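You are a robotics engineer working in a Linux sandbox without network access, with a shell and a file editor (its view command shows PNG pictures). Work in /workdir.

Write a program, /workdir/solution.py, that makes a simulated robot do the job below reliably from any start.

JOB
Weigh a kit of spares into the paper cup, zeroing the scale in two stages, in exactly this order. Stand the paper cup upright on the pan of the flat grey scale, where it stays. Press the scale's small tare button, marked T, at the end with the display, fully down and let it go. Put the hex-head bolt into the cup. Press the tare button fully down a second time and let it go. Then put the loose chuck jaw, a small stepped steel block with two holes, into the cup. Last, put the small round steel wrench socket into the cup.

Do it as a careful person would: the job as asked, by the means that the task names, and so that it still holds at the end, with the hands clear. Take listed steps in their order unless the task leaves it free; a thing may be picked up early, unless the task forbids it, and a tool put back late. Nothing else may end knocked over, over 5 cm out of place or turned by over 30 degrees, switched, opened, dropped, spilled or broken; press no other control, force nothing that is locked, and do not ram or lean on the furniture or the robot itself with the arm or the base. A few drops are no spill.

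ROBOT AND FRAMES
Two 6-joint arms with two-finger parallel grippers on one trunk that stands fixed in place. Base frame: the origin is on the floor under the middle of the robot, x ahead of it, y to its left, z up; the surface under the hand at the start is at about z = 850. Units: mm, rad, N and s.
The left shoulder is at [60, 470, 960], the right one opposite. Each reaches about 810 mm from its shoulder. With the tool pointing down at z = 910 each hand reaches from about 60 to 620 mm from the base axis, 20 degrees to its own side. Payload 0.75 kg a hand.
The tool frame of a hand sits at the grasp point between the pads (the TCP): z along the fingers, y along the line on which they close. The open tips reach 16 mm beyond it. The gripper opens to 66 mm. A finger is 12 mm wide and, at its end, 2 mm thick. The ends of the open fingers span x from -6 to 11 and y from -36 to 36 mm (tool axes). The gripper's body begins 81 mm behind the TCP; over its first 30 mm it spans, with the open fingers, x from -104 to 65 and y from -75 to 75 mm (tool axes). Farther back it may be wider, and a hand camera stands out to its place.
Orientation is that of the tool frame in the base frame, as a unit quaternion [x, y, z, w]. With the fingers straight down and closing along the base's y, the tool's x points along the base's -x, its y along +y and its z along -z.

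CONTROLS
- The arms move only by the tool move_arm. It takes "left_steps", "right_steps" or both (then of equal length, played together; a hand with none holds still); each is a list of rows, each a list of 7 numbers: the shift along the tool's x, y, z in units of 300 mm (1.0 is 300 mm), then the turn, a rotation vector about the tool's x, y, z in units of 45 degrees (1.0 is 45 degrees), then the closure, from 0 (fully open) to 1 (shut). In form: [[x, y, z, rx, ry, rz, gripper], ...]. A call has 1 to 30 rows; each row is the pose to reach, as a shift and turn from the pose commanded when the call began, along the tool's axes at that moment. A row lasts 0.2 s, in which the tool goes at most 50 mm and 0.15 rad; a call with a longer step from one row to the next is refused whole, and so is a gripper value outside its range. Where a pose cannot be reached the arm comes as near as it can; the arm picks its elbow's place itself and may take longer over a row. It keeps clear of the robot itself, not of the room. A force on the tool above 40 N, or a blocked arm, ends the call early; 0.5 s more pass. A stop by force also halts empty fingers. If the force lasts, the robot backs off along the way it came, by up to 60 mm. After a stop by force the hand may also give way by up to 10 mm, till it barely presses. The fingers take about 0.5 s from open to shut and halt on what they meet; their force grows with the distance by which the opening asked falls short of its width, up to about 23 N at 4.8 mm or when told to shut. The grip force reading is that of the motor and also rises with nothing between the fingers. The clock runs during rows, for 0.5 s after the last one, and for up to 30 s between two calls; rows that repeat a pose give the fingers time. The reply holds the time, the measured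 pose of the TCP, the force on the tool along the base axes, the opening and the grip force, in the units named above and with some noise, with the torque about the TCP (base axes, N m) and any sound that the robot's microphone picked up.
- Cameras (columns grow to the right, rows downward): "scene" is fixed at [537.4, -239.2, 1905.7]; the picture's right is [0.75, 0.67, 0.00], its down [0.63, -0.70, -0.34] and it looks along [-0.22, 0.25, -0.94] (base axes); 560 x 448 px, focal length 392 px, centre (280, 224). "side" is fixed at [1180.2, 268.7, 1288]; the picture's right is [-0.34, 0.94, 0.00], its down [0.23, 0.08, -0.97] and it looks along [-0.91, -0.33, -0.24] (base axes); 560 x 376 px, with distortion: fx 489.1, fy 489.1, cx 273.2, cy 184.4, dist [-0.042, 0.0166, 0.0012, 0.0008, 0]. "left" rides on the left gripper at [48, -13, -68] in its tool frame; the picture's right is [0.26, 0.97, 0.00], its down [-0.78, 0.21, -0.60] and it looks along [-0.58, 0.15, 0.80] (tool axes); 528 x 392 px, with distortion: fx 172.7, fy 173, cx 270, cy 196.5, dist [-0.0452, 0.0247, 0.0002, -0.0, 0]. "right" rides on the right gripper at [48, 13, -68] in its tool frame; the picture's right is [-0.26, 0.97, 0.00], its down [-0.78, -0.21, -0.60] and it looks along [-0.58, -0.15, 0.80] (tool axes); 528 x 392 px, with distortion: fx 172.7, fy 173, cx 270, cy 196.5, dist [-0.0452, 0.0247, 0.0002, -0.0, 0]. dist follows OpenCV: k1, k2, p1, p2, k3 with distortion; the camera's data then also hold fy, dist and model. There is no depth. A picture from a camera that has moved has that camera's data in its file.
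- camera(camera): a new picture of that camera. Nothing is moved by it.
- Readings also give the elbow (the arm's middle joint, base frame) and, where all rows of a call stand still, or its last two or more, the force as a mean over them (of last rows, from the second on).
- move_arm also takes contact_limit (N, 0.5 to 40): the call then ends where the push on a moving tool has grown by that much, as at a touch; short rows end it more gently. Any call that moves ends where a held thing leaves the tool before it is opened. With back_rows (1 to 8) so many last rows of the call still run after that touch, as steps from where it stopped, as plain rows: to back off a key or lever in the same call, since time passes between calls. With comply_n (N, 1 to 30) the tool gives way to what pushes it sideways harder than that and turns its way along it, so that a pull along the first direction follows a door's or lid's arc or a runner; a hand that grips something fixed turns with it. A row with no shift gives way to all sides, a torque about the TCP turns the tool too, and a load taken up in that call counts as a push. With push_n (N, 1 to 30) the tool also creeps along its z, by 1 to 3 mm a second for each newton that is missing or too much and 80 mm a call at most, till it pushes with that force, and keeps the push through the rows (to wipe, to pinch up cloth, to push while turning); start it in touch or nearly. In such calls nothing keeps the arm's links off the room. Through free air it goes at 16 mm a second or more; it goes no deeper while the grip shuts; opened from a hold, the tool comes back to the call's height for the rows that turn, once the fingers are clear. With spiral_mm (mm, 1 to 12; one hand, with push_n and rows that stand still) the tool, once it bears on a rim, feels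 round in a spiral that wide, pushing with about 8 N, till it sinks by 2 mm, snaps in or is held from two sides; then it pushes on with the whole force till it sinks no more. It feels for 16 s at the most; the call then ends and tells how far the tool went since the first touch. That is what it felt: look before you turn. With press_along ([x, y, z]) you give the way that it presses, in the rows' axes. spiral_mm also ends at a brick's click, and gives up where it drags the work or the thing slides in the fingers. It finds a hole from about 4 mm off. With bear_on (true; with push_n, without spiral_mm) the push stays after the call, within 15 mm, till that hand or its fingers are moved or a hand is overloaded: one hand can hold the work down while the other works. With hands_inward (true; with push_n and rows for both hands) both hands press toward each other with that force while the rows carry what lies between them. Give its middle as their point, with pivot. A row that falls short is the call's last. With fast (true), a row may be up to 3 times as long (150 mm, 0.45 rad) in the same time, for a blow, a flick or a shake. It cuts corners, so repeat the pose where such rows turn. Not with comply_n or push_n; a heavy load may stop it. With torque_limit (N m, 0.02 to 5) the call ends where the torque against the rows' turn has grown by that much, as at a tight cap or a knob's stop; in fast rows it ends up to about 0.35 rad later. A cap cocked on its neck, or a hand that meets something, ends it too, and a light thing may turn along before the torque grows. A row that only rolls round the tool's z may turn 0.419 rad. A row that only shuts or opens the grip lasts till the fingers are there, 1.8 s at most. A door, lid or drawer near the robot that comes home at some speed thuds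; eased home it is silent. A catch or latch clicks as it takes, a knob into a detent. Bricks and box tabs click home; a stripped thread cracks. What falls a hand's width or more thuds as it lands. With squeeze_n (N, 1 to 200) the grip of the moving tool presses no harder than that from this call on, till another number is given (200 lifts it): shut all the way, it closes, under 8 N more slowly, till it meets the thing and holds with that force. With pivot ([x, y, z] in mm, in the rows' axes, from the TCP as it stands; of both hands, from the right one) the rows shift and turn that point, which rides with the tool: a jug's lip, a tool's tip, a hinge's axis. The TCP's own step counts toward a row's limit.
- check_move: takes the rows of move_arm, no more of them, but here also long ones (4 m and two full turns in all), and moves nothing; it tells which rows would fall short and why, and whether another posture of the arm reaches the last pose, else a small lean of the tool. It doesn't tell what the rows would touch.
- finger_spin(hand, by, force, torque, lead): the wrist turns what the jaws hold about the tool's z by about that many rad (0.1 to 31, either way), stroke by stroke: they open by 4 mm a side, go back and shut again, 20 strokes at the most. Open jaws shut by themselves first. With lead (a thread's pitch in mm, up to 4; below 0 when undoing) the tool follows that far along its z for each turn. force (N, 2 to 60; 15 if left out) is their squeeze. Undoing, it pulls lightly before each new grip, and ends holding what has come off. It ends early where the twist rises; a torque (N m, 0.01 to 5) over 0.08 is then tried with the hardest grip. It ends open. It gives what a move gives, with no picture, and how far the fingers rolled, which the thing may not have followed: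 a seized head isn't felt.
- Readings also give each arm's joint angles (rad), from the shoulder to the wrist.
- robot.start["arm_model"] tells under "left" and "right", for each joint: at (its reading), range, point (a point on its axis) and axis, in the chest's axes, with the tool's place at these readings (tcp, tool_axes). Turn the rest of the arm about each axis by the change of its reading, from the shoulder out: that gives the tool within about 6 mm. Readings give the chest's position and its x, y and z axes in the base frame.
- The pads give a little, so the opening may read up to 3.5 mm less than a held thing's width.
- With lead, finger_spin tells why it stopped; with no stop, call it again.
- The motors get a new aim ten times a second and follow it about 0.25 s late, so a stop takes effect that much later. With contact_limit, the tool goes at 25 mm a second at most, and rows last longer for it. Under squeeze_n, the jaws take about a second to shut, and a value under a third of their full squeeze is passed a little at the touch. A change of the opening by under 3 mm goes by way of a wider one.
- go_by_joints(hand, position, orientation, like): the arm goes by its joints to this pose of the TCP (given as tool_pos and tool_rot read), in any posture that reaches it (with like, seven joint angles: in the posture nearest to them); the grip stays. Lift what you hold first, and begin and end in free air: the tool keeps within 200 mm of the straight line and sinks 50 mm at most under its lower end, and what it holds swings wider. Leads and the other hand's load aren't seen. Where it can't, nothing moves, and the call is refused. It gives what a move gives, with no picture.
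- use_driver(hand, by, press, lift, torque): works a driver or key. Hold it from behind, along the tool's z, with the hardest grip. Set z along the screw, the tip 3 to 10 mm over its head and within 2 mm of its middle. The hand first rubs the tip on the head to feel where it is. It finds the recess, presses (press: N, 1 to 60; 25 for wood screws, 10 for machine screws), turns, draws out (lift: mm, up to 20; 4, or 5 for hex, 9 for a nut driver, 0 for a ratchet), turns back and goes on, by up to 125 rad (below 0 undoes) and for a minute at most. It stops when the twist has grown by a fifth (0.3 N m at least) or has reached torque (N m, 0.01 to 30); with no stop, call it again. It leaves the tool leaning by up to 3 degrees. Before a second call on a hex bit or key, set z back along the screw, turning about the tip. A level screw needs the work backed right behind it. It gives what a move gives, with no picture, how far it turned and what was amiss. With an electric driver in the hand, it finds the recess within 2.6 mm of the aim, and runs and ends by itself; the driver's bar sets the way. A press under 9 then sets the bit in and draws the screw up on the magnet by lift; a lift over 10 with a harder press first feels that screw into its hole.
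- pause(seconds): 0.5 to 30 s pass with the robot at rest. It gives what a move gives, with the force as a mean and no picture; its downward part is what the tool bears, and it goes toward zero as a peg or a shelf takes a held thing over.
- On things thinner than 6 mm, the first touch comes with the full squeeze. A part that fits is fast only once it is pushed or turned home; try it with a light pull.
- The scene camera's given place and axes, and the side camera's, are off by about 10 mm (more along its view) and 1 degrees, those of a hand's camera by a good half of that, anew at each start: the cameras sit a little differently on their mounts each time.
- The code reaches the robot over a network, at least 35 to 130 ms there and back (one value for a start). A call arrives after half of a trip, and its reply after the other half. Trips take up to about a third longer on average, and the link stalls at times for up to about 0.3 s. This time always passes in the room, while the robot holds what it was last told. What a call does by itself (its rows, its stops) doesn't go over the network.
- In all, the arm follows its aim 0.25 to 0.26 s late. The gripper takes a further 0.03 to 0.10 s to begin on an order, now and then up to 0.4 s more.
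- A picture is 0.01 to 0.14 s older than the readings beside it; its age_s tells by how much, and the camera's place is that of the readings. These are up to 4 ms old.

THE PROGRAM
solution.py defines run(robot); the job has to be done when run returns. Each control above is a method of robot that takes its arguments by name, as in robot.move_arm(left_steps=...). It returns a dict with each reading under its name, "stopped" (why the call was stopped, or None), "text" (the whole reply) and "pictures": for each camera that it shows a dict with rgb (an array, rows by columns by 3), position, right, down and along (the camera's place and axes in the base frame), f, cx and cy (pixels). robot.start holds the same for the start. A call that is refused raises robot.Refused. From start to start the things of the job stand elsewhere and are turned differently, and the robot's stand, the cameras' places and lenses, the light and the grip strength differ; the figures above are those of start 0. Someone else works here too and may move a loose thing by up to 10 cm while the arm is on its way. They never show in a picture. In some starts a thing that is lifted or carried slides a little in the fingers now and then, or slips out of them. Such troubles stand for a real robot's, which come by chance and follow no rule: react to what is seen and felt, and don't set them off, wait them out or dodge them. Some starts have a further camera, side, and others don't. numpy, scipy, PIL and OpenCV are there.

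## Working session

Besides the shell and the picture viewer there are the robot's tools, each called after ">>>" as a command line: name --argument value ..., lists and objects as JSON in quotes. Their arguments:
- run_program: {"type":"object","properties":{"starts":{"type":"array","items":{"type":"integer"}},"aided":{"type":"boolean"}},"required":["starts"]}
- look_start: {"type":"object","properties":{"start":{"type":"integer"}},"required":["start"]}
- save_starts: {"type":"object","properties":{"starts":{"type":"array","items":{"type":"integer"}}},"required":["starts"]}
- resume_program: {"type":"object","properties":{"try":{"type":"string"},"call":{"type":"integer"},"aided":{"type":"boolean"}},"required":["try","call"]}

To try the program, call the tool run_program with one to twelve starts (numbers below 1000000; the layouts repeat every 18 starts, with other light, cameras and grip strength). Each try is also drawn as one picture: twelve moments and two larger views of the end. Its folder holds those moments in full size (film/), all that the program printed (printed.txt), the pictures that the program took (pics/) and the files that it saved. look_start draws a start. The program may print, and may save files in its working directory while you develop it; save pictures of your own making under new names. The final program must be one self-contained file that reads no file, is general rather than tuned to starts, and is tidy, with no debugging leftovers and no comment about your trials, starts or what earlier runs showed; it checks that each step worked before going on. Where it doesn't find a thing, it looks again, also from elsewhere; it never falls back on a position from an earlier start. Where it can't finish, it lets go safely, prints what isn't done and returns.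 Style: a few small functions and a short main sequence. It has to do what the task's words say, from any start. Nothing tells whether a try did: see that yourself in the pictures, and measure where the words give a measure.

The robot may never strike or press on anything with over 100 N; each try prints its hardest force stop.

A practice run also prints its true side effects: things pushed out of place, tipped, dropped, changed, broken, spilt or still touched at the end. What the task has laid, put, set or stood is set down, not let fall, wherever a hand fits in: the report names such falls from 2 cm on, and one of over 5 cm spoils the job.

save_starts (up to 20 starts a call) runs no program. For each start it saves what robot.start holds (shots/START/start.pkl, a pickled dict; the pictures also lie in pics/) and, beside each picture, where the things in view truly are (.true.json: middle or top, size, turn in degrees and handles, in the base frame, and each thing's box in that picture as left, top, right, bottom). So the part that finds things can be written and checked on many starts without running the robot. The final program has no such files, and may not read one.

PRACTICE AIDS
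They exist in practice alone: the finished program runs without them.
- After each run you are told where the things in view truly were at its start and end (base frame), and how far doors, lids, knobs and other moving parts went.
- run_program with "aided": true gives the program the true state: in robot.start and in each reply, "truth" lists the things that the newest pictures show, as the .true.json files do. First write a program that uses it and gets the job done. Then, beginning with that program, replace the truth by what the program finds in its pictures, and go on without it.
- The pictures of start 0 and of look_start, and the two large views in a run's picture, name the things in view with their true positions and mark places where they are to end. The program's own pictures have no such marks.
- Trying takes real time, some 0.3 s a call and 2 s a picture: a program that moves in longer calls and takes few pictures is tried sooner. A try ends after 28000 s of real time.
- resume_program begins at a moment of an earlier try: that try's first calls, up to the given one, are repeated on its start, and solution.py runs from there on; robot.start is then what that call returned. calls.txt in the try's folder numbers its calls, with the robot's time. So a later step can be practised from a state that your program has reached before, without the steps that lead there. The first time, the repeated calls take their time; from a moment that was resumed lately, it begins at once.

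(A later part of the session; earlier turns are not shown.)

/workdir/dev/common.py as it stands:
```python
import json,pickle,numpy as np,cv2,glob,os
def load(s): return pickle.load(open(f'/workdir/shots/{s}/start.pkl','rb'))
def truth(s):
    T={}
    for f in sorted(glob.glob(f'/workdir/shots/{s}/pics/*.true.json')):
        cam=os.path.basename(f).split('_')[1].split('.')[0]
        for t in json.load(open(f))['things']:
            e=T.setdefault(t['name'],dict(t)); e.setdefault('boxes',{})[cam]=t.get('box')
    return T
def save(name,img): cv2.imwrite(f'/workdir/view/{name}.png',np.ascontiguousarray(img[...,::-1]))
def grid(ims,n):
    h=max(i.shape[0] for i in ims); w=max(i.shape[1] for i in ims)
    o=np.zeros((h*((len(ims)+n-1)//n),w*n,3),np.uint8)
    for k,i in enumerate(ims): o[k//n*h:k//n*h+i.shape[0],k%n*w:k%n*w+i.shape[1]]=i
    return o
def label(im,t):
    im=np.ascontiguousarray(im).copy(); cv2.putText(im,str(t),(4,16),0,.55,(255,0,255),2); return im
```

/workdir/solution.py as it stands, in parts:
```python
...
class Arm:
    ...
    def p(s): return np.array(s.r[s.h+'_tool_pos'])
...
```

```bash
cd /workdir; ls -R runs/002_start0 | head -70; cat runs/002_start0/printed.txt | cut -c1-1500; head -20 runs/002_start0/calls.txt
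```

```text
runs/002_start0:
calls.txt
film
film.png
log.pkl
pics
printed.txt
solution.py

runs/002_start0/film:
00_0s.png
01_6s.png
02_12s.png
03_12s.png
04_17s.png
05_23s.png
06_29s.png
07_35s.png
08_40s.png
09_40s.png
10_45s.png
11_48s.png

runs/002_start0/pics:
000_left.json
000_left.png
000_right.json
000_right.png
000_scene.json
000_scene.png
000_side.json
000_side.png
004_right.json
004_right.png
008_right.json
008_right.png
011_right.json
011_right.png
015_right.json
015_right.png
018_right.json
018_right.png
022_right.json
022_right.png
025_right.json
025_right.png
029_right.json
029_right.png
032_right.json
032_right.png
036_right.json
036_right.png
039_right.json
039_right.png
043_right.json
043_right.png
046_right.json
046_right.png
051_right.json
051_right.png
052_side.json
052_side.png
055_right.json
055_right.png
056_side.json
056_side.png
059_right.json
059_right.png
060_side.json
060_side.png
[{'name': 'paper cup', 'centre': [423.0, 288.0, 906.0], 'size': [90.0, 88.0, 112.0], 'yaw': -170.0, 'tilt': 0, 'foot_top_z': [850.0, 962.0]}, {'name': 'parts scale pan', 'top': [416.0, -18.0, 868.0], 'size': [146.0, 140.0], 'yaw': -180.0}, {'name': 'parts scale tare button', 'centre': [361.0, 86.0, 869.0], 'handles': [[361.0, 86.0, 871.0]], 'moves': 'slides', 'axis': [0.0, 0.0, -1.0], 'now': -0.0, 'shut_open': [0.0, 2.0]}, {'name': 'bolt', 'centre': [542.0, -310.0, 859.0], 'size': [58.0, 20.0, 17.0], 'yaw': -40.0, 'tilt': 0, 'foot_top_z': [850.0, 867.0]}, {'name': 'spare chuck jaw', 'centre': [479.0, -144.0, 868.0], 'size': [50.0, 21.0, 36.0], 'yaw': -12.0, 'tilt': 0, 'foot_top_z': [850.0, 886.0]}, {'name': 'socket', 'centre': [444.0, -303.0, 864.0], 'size': [26.0, 23.0, 28.0], 'yaw': 167.0, 'tilt': 0, 'foot_top_z': [850.0, 878.0]}, {'name': 'parts scale', 'centre':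 [416.0, 0.0, 859.0], 'size': [170.0, 220.0, 18.0], 'yaw': -180.0, 'tilt': 0, 'foot_top_z': [850.0, 868.0]}]
left want [ 300  400 1150] err [ 3.2  0.8 -2. ] [-0.3  0.6 -0. ] [11.8, -4.4, 7.2] 66.1 None [] 2.6 6.47
clock: 2.6
left_tool_pos: [303.2, 400.8, 1148.0]
left_tool_rot: [0.0, 1.0, -0.003, -0.005]
left_wrist_force: [11.8, -4.4, 7.2]
left_moment: [0.01, -0.29, 0.03]
left_finger_gap: 66.1
left_grasp_force: 0.0
left_joint angles: [0.269, -0.305, 0.0, 1.593, 0.01, 1.862, 0.271]
left_elbow: [27.9, 479.0, 1264.2]
right_tool_pos: [264.6, -119.6, 1149.1]
right_tool_rot: [-0.001, 1.0, -0.005, -0.003]
right_wrist_force: [1.4, 3.2, 3.7]
right_moment: [-0.08, -0.03, -0.03]
right_finger_gap: 66.1
right_grasp_force: 0.0
right_joint angles: [1.04, 0.241, 0.0, 0.949, 0.003, 1.963, 1.038]
right_elbow: [125.1, -357.9, 1237.0]
left joints allow a turn about the tool's z of: [3.316, -2.793]
chest position: [-0.0, -0.0, 960.0]
chest axes: [[1.0, 0.0, 0.0], [0.0, 1.0, 0.0], [0.0, 0.0, 1.0]]
right want [ 396.    0. 1100.] err [-74.1 -67.2  29.4] [0.1 0.  0.1] [-6.0, -7.4, -4.6] 66.1 None [] 4.0 3.3
right want [ 396.    0. 1100.] err [-71.8 -65.8  25.9] [0.1 0.1 0. ] [-2.6, -2.1, 0.9] 66.1 None [] 4.8 2.02
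right want [ 396.    0. 1000.] err [-47.4 -46.2  84.8] [ 0.3 -0.1  0. ] [-4.5, -5.2, -0.4] 66.1 None [] 6.1 3.0
right want [ 396.    0. 1000.] err [-41.4 -41.   69. ] [0.  0.2 0. ] [-3.5, -4.4, 1.9] 66.1 None [] 6.8 2.2
right want [396.   0. 950.] err [-9.6 -7.4 23.5] [-0.1  0.2  0.1] [-6.1, -8.2, 1.5] 66.1 None [] 8.5 2.49
right want [396.   0. 950.] err [-0.8 -0.9  0.5] [ 0.3 -0.3  0.2] [-5.6, -5.7, 0.2] 66.1 None [] 9.3 1.08
right want [396.   0. 950.] err [-0.1 -0.2 -1.2] [  0.5  -0.2 -38.8] [-3.7, -4.9, 1.8] 66.1 None [] 10.4 1.72
right want [396.   0. 950.] err [-0.3 -3.3 -5.2] [-0.5  0.3  0. ] [-5.0, -6.4, -0.5] 66.1 None [] 12.3 2.52
right want [396.   0. 950.] err [-0.2 -3.3 -4.9] [ -0.5   0.2 -45. ] [-4.6, -6.7, 0.3] 66.1 None [] 13.2 1.99
right want [396.   0. 950.] err [  0.4  -2.8 -17.7] [-1.2  0.6 -9.8] [7.3, 9.4, -3.2] 66.1 None [] 15.0 4.33
right want [ 396.    0. 1000.] err [ -1.7  -5.  -53.7] [-1.000e-01  1.100e+00  1.073e+02] [-2.3, -4.2, -5.0] 66.1 None [] 16.2 2.03
right want [ 396.    0. 1000.] err [ -2.7  -6.2 -31.8] [ 0.2 -0.6 93.1] [-3.2, -5.6, 1.6] 66.1 None [] 17.4 2.32
right want [396.   0. 910.] err [ -0.2  -1.  -15.7] [-1.   0.8 -0.2] [18.5, 24.7, 2.6] 66.1 None [] 19.6 3.02
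right want [396.   0. 910.] err [ -0.9  -1.7 -10.7] [-0.9  0.8 -0.2] [3.2, 4.8, -6.2] 66.1 None [] 20.4 0.8
taken dict_keys(['stopped', 'text', 'taken', 'truth', 'pictures'])
right want [ 542. -310. 1000.] err [-3.   1.2  2.5] [1.8 0.2 0.1] [-6.5, -1.8, -8.3] 66.1 None [] 23.4 4.12
right want [ 542. -310. 1000.] err [ 0.  -2.1  9.3] [ 0.9 -0.7  0.2] [-16.5, -6.6, -7.8] 66.1 None [] 24.4 2.73
right want [ 542. -310.  920.] err [ 4.  -0.3 10.7] [ 0.3 -1.3 -0.1] [4.8, 0.6, 6.3] 66.1 None [] 25.8 2.71
right want [ 542. -310.  920.] err [ 0.1 -0.4 -1. ] [-0.1 -0.1 -0.1] [-2.0, -1.7, 2.5] 66.1 None [] 26.6 1.67
right want [ 479. -144. 1000.] err [-1.8  0.1 -4.8] [-0.7  0.5 -0. ] [-19.8, -16.3, -8.3] 66.1 None [] 28.8 3.95
right want [ 479. -144. 1000.] err [-0.7  1.  -0.2] [-0.5  0.  -0. ] [-18.3, -13.0, -5.8] 66.1 None [] 29.6 2.3
right want [ 479. -144.  920.] err [2.7 2.9 5.3] [ 0.7 -0.3  0. ] [3.4, 3.2, 5.6] 66.1 None [] 30.9 2.54
right want [ 479. -144.  920.] err [-0.2 -0.1 -3.6] [ 0.2  0.2 -0.1] [5.0, 5.5, 5.2] 66.1 None [] 31.7 1.64
right want [ 444. -303. 1000.] err [  1.8   1.5 -12.1] [-0.5  1.  -0. ] [16.2, 8.4, 1.5] 66.1 None [] 33.7 3.04
right want [ 444. -303. 1000.] err [-0.3 -1.3 -1. ] [-0.1  0.2 -0.1] [13.4, 6.7, 0.0] 66.1 None [] 34.5 1.73
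right want [ 444. -303.  920.] err [ 0.3 -1.  17.7] [ 0.6 -1.4 -0.1] [2.3, 1.8, 6.1] 66.1 None [] 35.8 3.16
right want [ 444. -303.  920.] err [-0.2  0.2 -0.4] [-0.  -0.2  0.3] [0.1, -0.5, 5.7] 66.1 None [] 36.6 2.26
right want [ 400 -200 1100] err [ 0.3 -2.8 -5.5] [-0.3  0.1  0.2] [-14.3, -11.8, -10.3] 66.1 None [] 38.8 5.15
right want [ 400.3 -202.8 1094.5] err [0.2 1.  0.7] [-0.   0.1 -0. ] [-15.2, -12.9, -11.6] 66.1 None [] 39.6 2.0
right want [ 400.5 -201.8 1095.2] err [0.  0.1 0.1] [ 0.  -0.1  0. ] [-13.9, -12.8, -11.0] 66.1 None [] 40.4 2.27
right want [ 400.5 -201.7 1095.3] err [-0.5  0.3 -0.1] [-0.2  0.2 -0. ] [-15.1, -12.7, -12.0] 50.0 None [] 41.5 2.01
right want [ 400.  -201.4 1095.2] err [0.1 0.1 0.2] [0.  0.  0.1] [-14.6, -13.2, -10.8] 50.0 None [] 42.3 1.9
right want [ 400.1 -201.3 1095.4] err [0.  0.1 0. ] [ 0.1  0.1 -0.5] [-4.5, -4.8, -0.3] 32.9 None [] 43.5 1.91
right want [ 400.1 -201.2 1095.4] err [0.  0.1 0. ] [0. 0. 0.] [-4.4, -4.2, -1.0] 32.9 None [] 44.2 1.82
right want [ 400.1 -201.1 1095.4] err [ 0.   0.1 -0.1] [0. 0. 0.] [-2.6, -2.4, 0.5] 16.0 None [] 45.4 3.02
right want [ 400.1 -201.  1095.3] err [ 0.   0.  -0.1] [0. 0. 0.] [-2.4, -2.4, 0.1] 16.0 None [] 46.2 3.28
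right want [ 400.1 -201.  1095.2] err [ 0.   0.1 -0.1] [0. 0. 0.] [-2.8, -1.7, -0.2] 0.0 None [] 47.3 3.77
right want [ 400.1 -200.9 1095.1] err [0.1 0.2 0.1] [0. 0. 0.] [-0.5, -1.9, 0.3] 0.0 None [] 48.1 1.77
1 2.6 s move_arm
2 4.0 s move_arm
3 4.8 s move_arm
4 4.9 s camera
5 6.1 s move_arm
6 6.8 s move_arm
7 6.9 s camera
8 8.5 s move_arm
9 9.3 s move_arm
10 9.3 s camera
11 10.4 s move_arm
12 12.3 s move_arm
13 12.3 s camera
14 13.2 s move_arm
15 15.0 s move_arm
16 15.0 s camera
17 16.2 s move_arm
18 17.4 s move_arm
19 17.5 s camera
20 19.6 s move_arm
```

View /workdir/runs/002_start0/film.png

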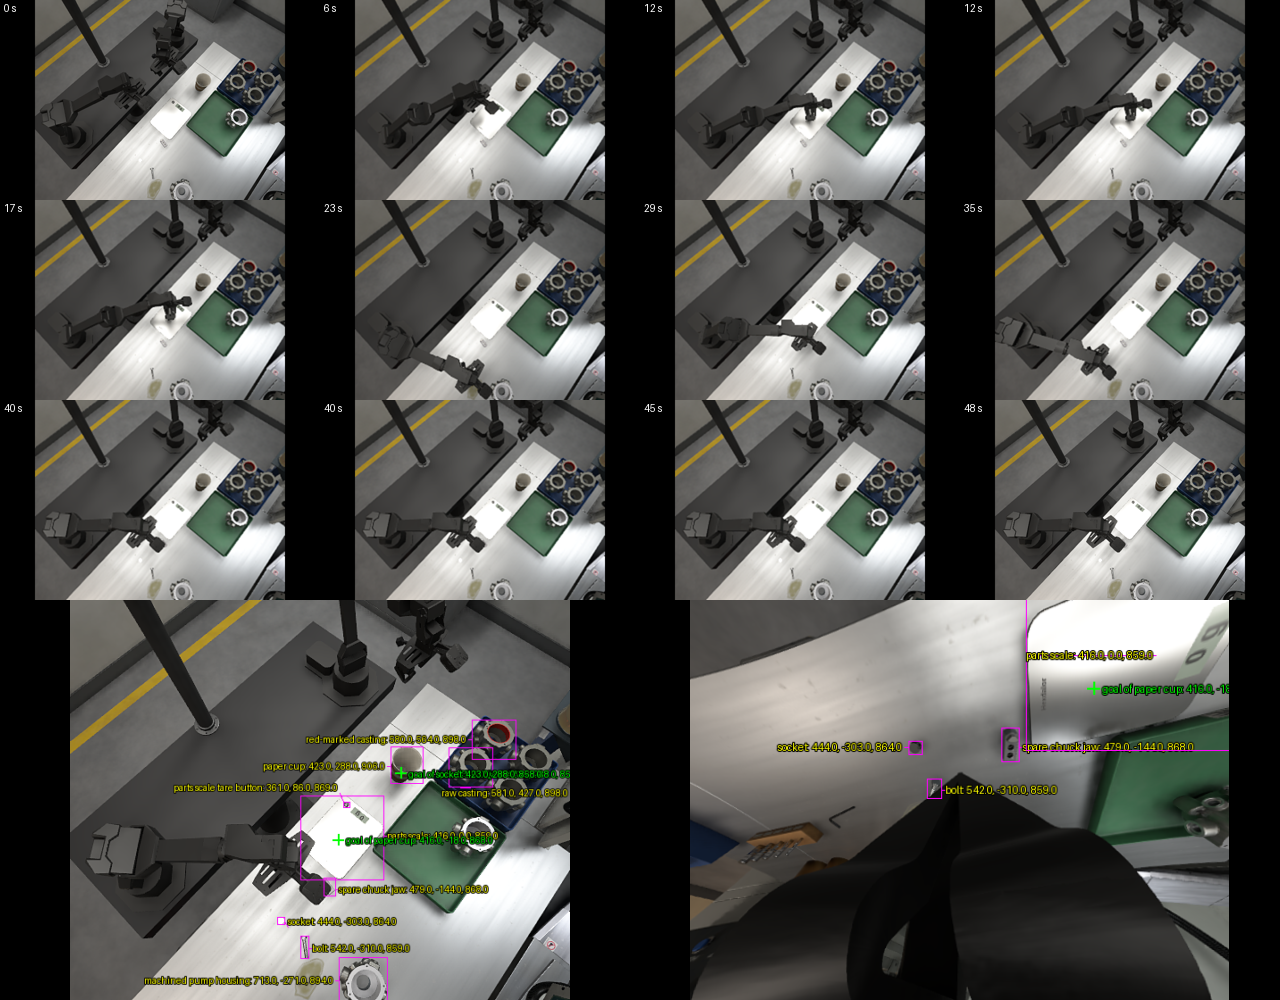

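```bash
cd /workdir/dev; python3 -c "
from common import *
L=pickle.load(open('../runs/002_start0/log.pkl','rb'))
ims=[label(list(r['pictures'].values())[0]['rgb'],t) for t,r,_ in L]
save('a',grid(ims[:7]+ims[13:15],3)); save('b',grid(ims[7:13]+[ims[15],ims[17],ims[21]],3))
print(L[8][1]['truth'])
"
```

```text
[{'name': 'paper cup', 'centre': [423.0, 288.0, 906.0], 'size': [90.0, 88.0, 112.0], 'yaw': -170.0, 'tilt': 0, 'foot_top_z': [850.0, 962.0]}, {'name': 'parts scale pan', 'top': [416.0, -18.0, 868.0], 'size': [146.0, 140.0], 'yaw': -180.0}, {'name': 'parts scale tare button', 'centre': [361.0, 86.0, 869.0], 'handles': [[361.0, 86.0, 871.0]], 'moves': 'slides', 'axis': [0.0, 0.0, -1.0], 'now': -0.0, 'shut_open': [0.0, 2.0]}, {'name': 'bolt', 'centre': [542.0, -310.0, 859.0], 'size': [58.0, 20.0, 17.0], 'yaw': -40.0, 'tilt': 0, 'foot_top_z': [850.0, 867.0]}, {'name': 'spare chuck jaw', 'centre': [479.0, -144.0, 868.0], 'size': [50.0, 21.0, 36.0], 'yaw': -12.0, 'tilt': 0, 'foot_top_z': [850.0, 886.0]}, {'name': 'socket', 'centre': [444.0, -303.0, 864.0], 'size': [26.0, 23.0, 28.0], 'yaw': 167.0, 'tilt': 0, 'foot_top_z': [850.0, 878.0]}, {'name': 'machined pump housing', 'centre': [713.0, -271.0, 894.0], 'size': [127.0, 127.0, 88.0], 'yaw': -84.0, 'tilt': 0, 'foot_top_z': [850.0, 938.0]}, {'name': 'machined pump housing', 'centre': [693.0, -450.0, 894.0], 'size': [127.0, 127.0, 88.0], 'yaw': -114.0, 'tilt': 0, 'foot_top_z': [850.0, 938.0]}, {'name': 'hex key', 'centre': [566.0, -550.0, 852.0], 'size': [95.0, 36.0, 5.0], 'yaw': -78.0, 'tilt': 0, 'foot_top_z': [850.0, 855.0], 'handles': [[549.0, -544.0, 852.0]]}, {'name': 'right table drawer', 'centre': [432.0, -510.0, 726.0], 'handles': [[258.0, -510.0, 745.0]], 'moves': 'slides', 'axis': [-1.0, 0.0, 0.0], 'now': 0.0,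 'shut_open': [0.0, 320.0]}, {'name': 'parts scale', 'centre': [416.0, 0.0, 859.0], 'size': [170.0, 220.0, 18.0], 'yaw': -180.0, 'tilt': 0, 'foot_top_z': [850.0, 868.0]}, {'name': 'plug gauge', 'centre': [736.0, -600.0, 912.0], 'size': [74.0, 74.0, 125.0], 'yaw': -90.0, 'tilt': 0, 'foot_top_z': [850.0, 975.0]}, {'name': 'raw casting', 'centre': [581.0, 427.0, 898.0], 'size': [127.0, 127.0, 88.0], 'yaw': -87.0, 'tilt': 0, 'foot_top_z': [854.0, 942.0]}, {'name': 'red-marked casting', 'centre': [580.0, 564.0, 898.0], 'size': [127.0, 127.0, 88.0], 'yaw': -92.0, 'tilt': 0, 'foot_top_z': [854.0, 942.0]}, {'name': 'pin gauge block', 'centre': [581.0, -740.0, 865.0], 'size': [170.0, 50.0, 30.0], 'yaw': -90.0, 'tilt': 0, 'foot_top_z': [850.0, 880.0]}]
```

View /workdir/view/a.png

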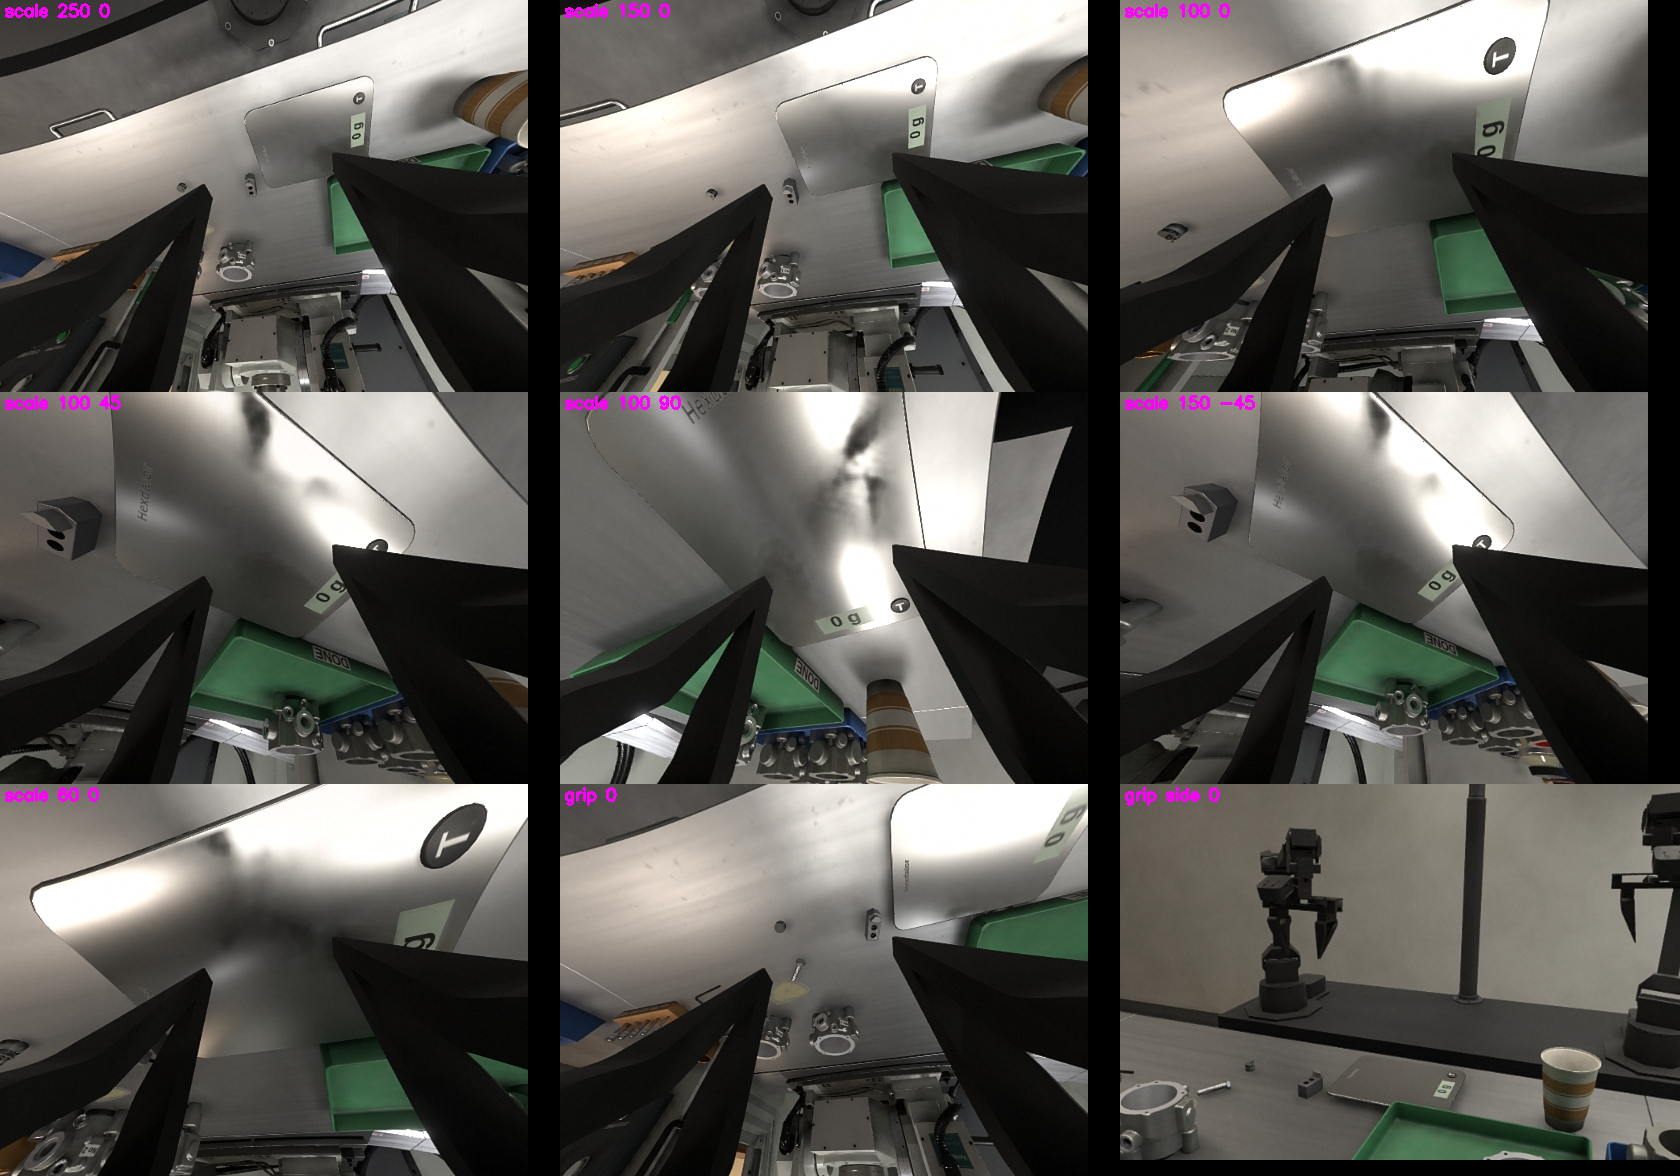

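View /workdir/view/b.png

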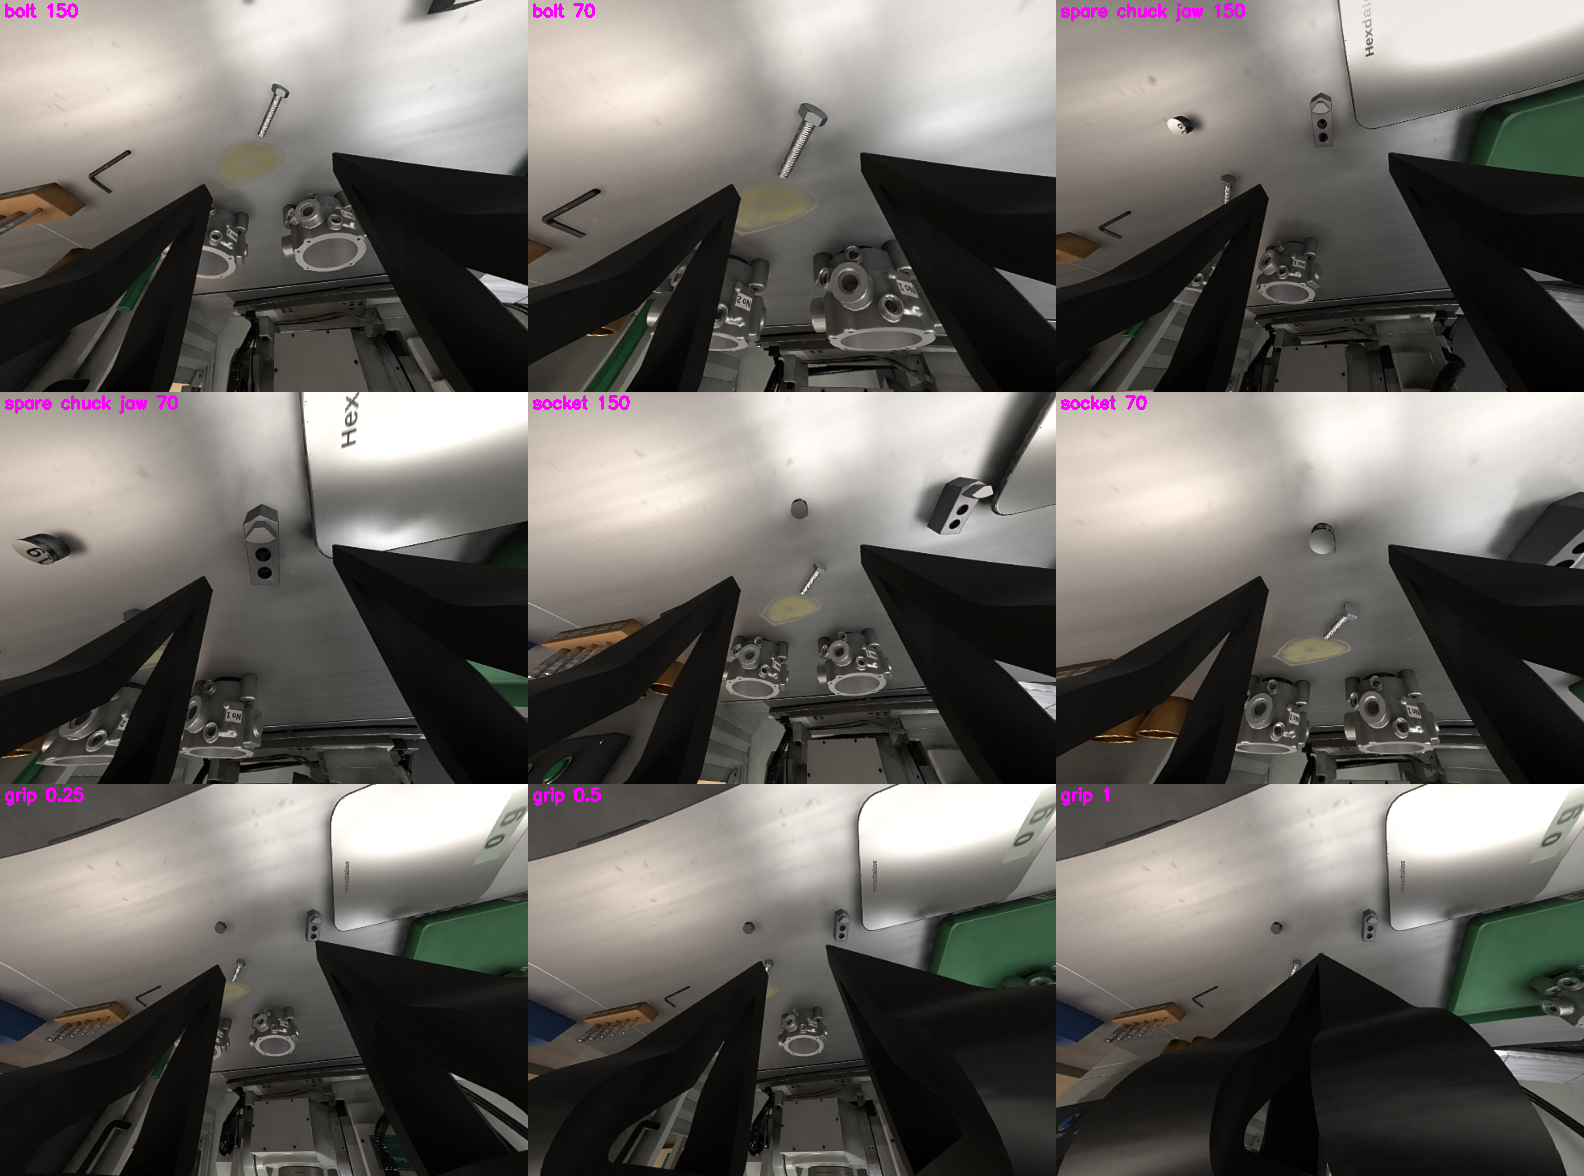

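```bash
cd /workdir/dev; cat >> common.py <<'E'
from scipy.spatial.transform import Rotation as Rot
def proj(p,X):
    X=np.asarray(X,float); d=X-p['position']
    x,y,z=d@p['right'],d@p['down'],d@p['along']
    x,y=x/z,y/z; k=p.get('dist',np.zeros(5)); r=x*x+y*y; s=1+k[0]*r+k[1]*r*r+k[4]*r**3
    u=x*s+2*k[2]*x*y+k[3]*(r+2*x*x); v=y*s+k[2]*(r+2*y*y)+2*k[3]*x*y
    return np.stack([p['f']*u+p['cx'],p.get('fy',p['f'])*v+p['cy']],-1)
def crop(im,c,r,z):
    M=np.array([[z,0,(r-c[0])*z],[0,z,(r-c[1])*z]],float)
    return cv2.warpAffine(im,M,(2*r*z,2*r*z),flags=cv2.INTER_CUBIC)
def ortho(p,c,half,z,res=1):
    g=np.arange(-half,half,res); X,Y=np.meshgrid(c[0]+g,c[1]+g,indexing='ij')
    uv=proj(p,np.stack([X,Y,np.full_like(X,z)],-1)).astype('f4')
    return cv2.remap(p['rgb'],uv[...,0],uv[...,1],cv2.INTER_CUBIC)
E
python3 -c "
from common import *
L=pickle.load(open('../runs/002_start0/log.pkl','rb'))
P=[list(r['pictures'].values())[0] for t,r,_ in L]
T=truth(0)
ims=[]
for i,n in [(8,'bolt'),(7,'bolt'),(10,'spare chuck jaw'),(3,'spare chuck jaw'),(11,'spare chuck jaw'),(5,'spare chuck jaw'),(12,'socket'),(10,'socket'),(9,'socket'),(11,'socket'),(2,'socket'),(6,'parts scale tare button')]:
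    c=proj(P[i],T[n]['centre']); im=crop(P[i]['rgb'],c,50,4); cv2.circle(im,(200,200),3,(255,0,0),-1); ims.append(im)
save('a',grid(ims,4))
"
```

```text
(no output)
```

View /workdir/view/a.png

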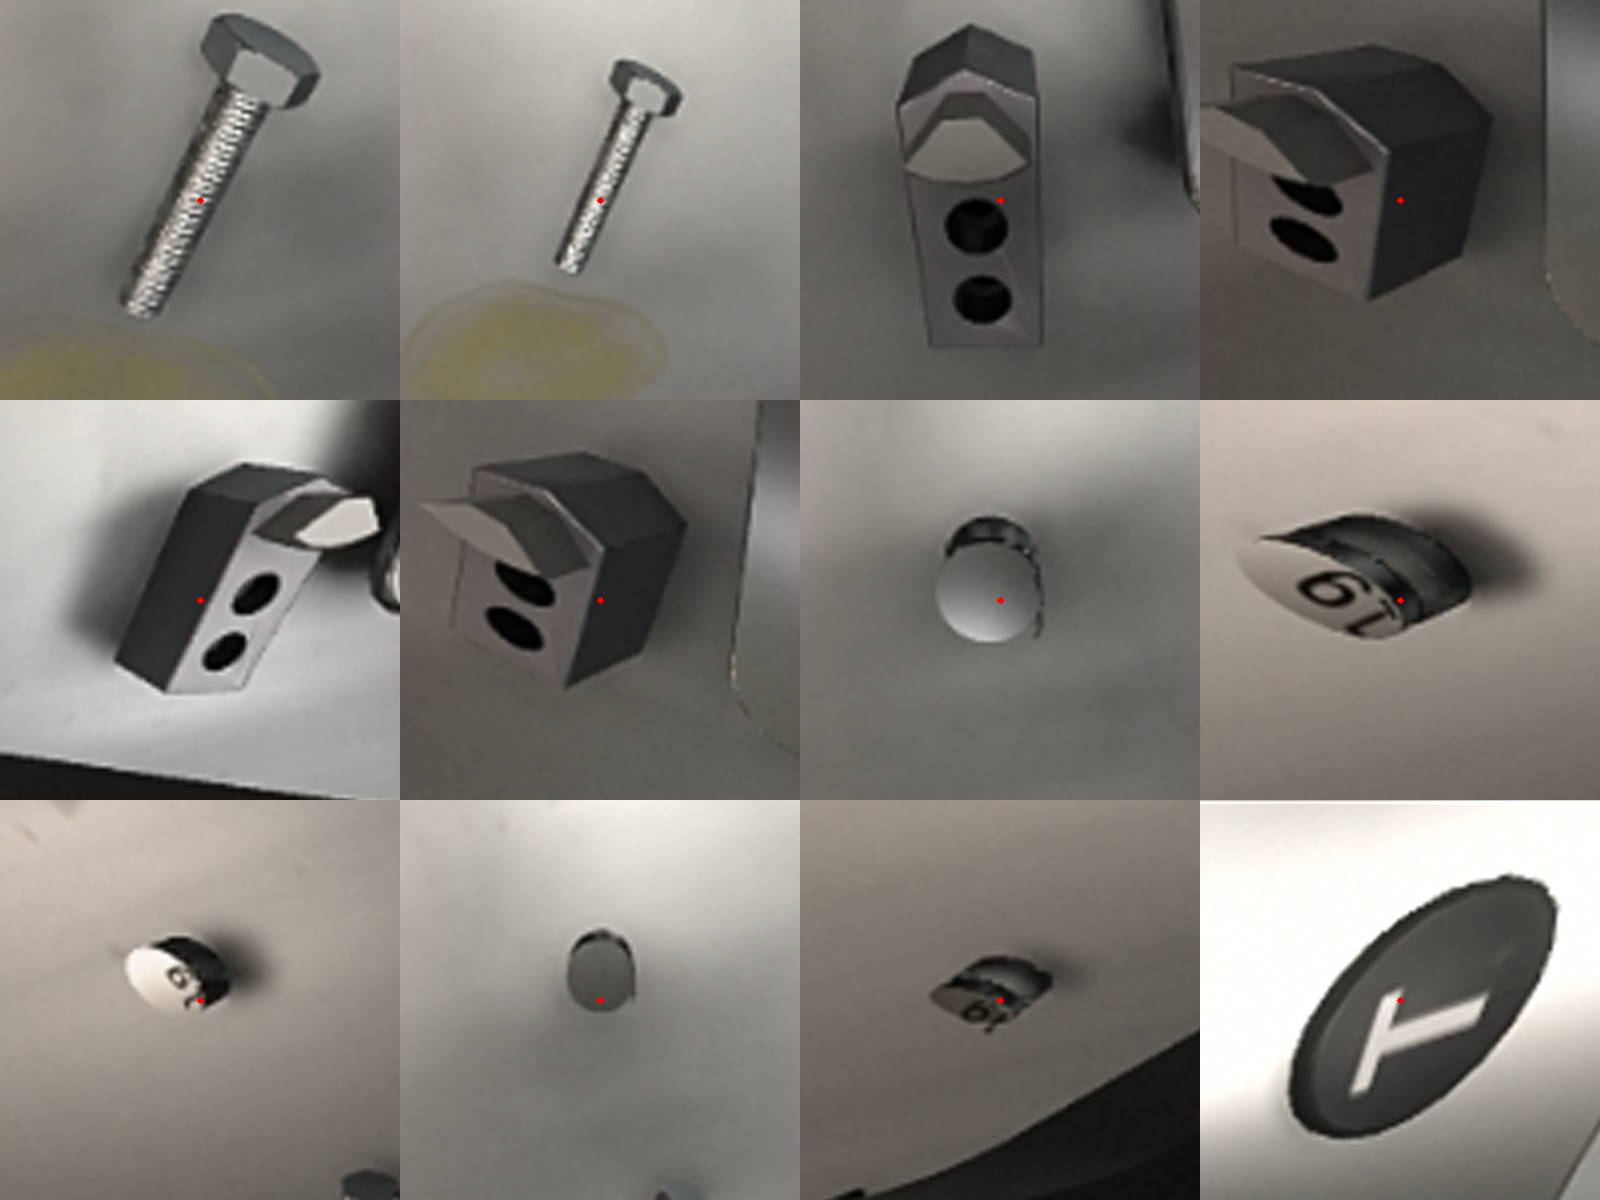

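```bash
cd /workdir; cat > dev/base.py <<'E'
import numpy as np, pickle, time
from scipy.spatial.transform import Rotation as Rot
LOG=[]
def unit(v): return np.asarray(v,float)/np.linalg.norm(v)
class Arm:
    def __init__(s,robot,h):
        s.robot,s.h,s.r,s.g=robot,h,robot.start,0
        s.sh=np.array([60,470 if h=='left' else -470,960.])
        s.cp,s.cR=s.p,s.R
    @property
    def p(s): return np.array(s.r[s.h+'_tool_pos'])
    @property
    def R(s): return Rot.from_quat(s.r[s.h+'_tool_rot'])
    def att(s,p,yaw,lean=0,margin=585):
        out=unit([*(np.array(p)-s.sh)[:2],0])
        while True:
            R=Rot.from_rotvec(np.cross(out,[0,0,1])*np.radians(lean))*Rot.from_euler('z',yaw,degrees=True)*Rot.from_euler('y',180,degrees=True)
            if np.linalg.norm(p-R.apply([0,0,200])-s.sh)<margin or lean>80: return R
            lean+=1
    def head(s,p): d=np.array(p)-s.sh; return np.degrees(np.arctan2(d[1],d[0]))
    def go(s,p,R,g=None,step=30,hold=0,**k):
        if g is not None: s.g=g
        p=np.array(p,float)
        d=s.cR.inv().apply(p-s.cp); w=(s.cR.inv()*R).as_rotvec()
        n=int(max(1,np.ceil(np.linalg.norm(d)/step),np.ceil(np.linalg.norm(w)/.11)))
        rows=[[*(d*i/n/300),*(w*i/n/(np.pi/4)),s.g] for i in range(1,n+1)]
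        rows+=rows[-1:]*hold
        t=time.time()
        s.r=s.robot.move_arm(**{s.h+'_steps':rows},**k)
        s.cp,s.cR=p,R
        print(s.h,'want',np.round(p,1),'err',(s.p-p).round(1),np.degrees((s.R*R.inv()).as_rotvec()).round(1),s.r[s.h+'_wrist_force'],s.r[s.h+'_finger_gap'],s.r['stopped'],s.r['clock'],round(time.time()-t,2))
        extra=[l for l in s.r['text'].split('\n') if not l.startswith(('left_','right_','chest','clock','left joints','right joints'))]
        if extra: print('   ',extra)
    def shot(s,tag,cam=None):
        r=s.robot.camera(camera=cam or s.h)
        LOG.append((tag,dict(r),dict(s.r)))
E
cat dev/base.py > solution.py; cat >> solution.py <<'E'
def run(robot):
    T={t['name']:t for t in robot.start['truth']}
    R=Arm(robot,'right');L=Arm(robot,'left')
    sc=np.array(T['parts scale']['centre'])
    L.go([280,420,1150],L.att([280,420,1150],0))
    for A in (R,L):
        sg=1 if A is R else -1
        for dx,dy,dz,yaw,lean in [(0,-60,220,0,0),(0,-60,220,45,0),(0,-60,220,90,0),(30,-100,160,90,0),(30,-100,160,60,20),(30,-100,160,0,0),(40,0,160,0,0),(40,0,160,45,0),(60,-120,110,70,0),(60,-120,110,20,0),(0,-160,200,50,0),(-60,-160,200,50,0),(0,-60,220,45,0)]:
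            if A is L: dz=max(dz,180)
            p=np.array([sc[0]+dx,sc[1]+dy*sg,850+dz])
            A.go(p,A.att(p,yaw*sg,lean),hold=1);A.shot(f'{A.h} {dx} {dy} {dz} {yaw} {lean}')
        p=np.array([280,-420*sg,1150]);A.go(p,A.att(p,0))
    pickle.dump(LOG,open('log.pkl','wb'))
E
```

```text
(no output)
```

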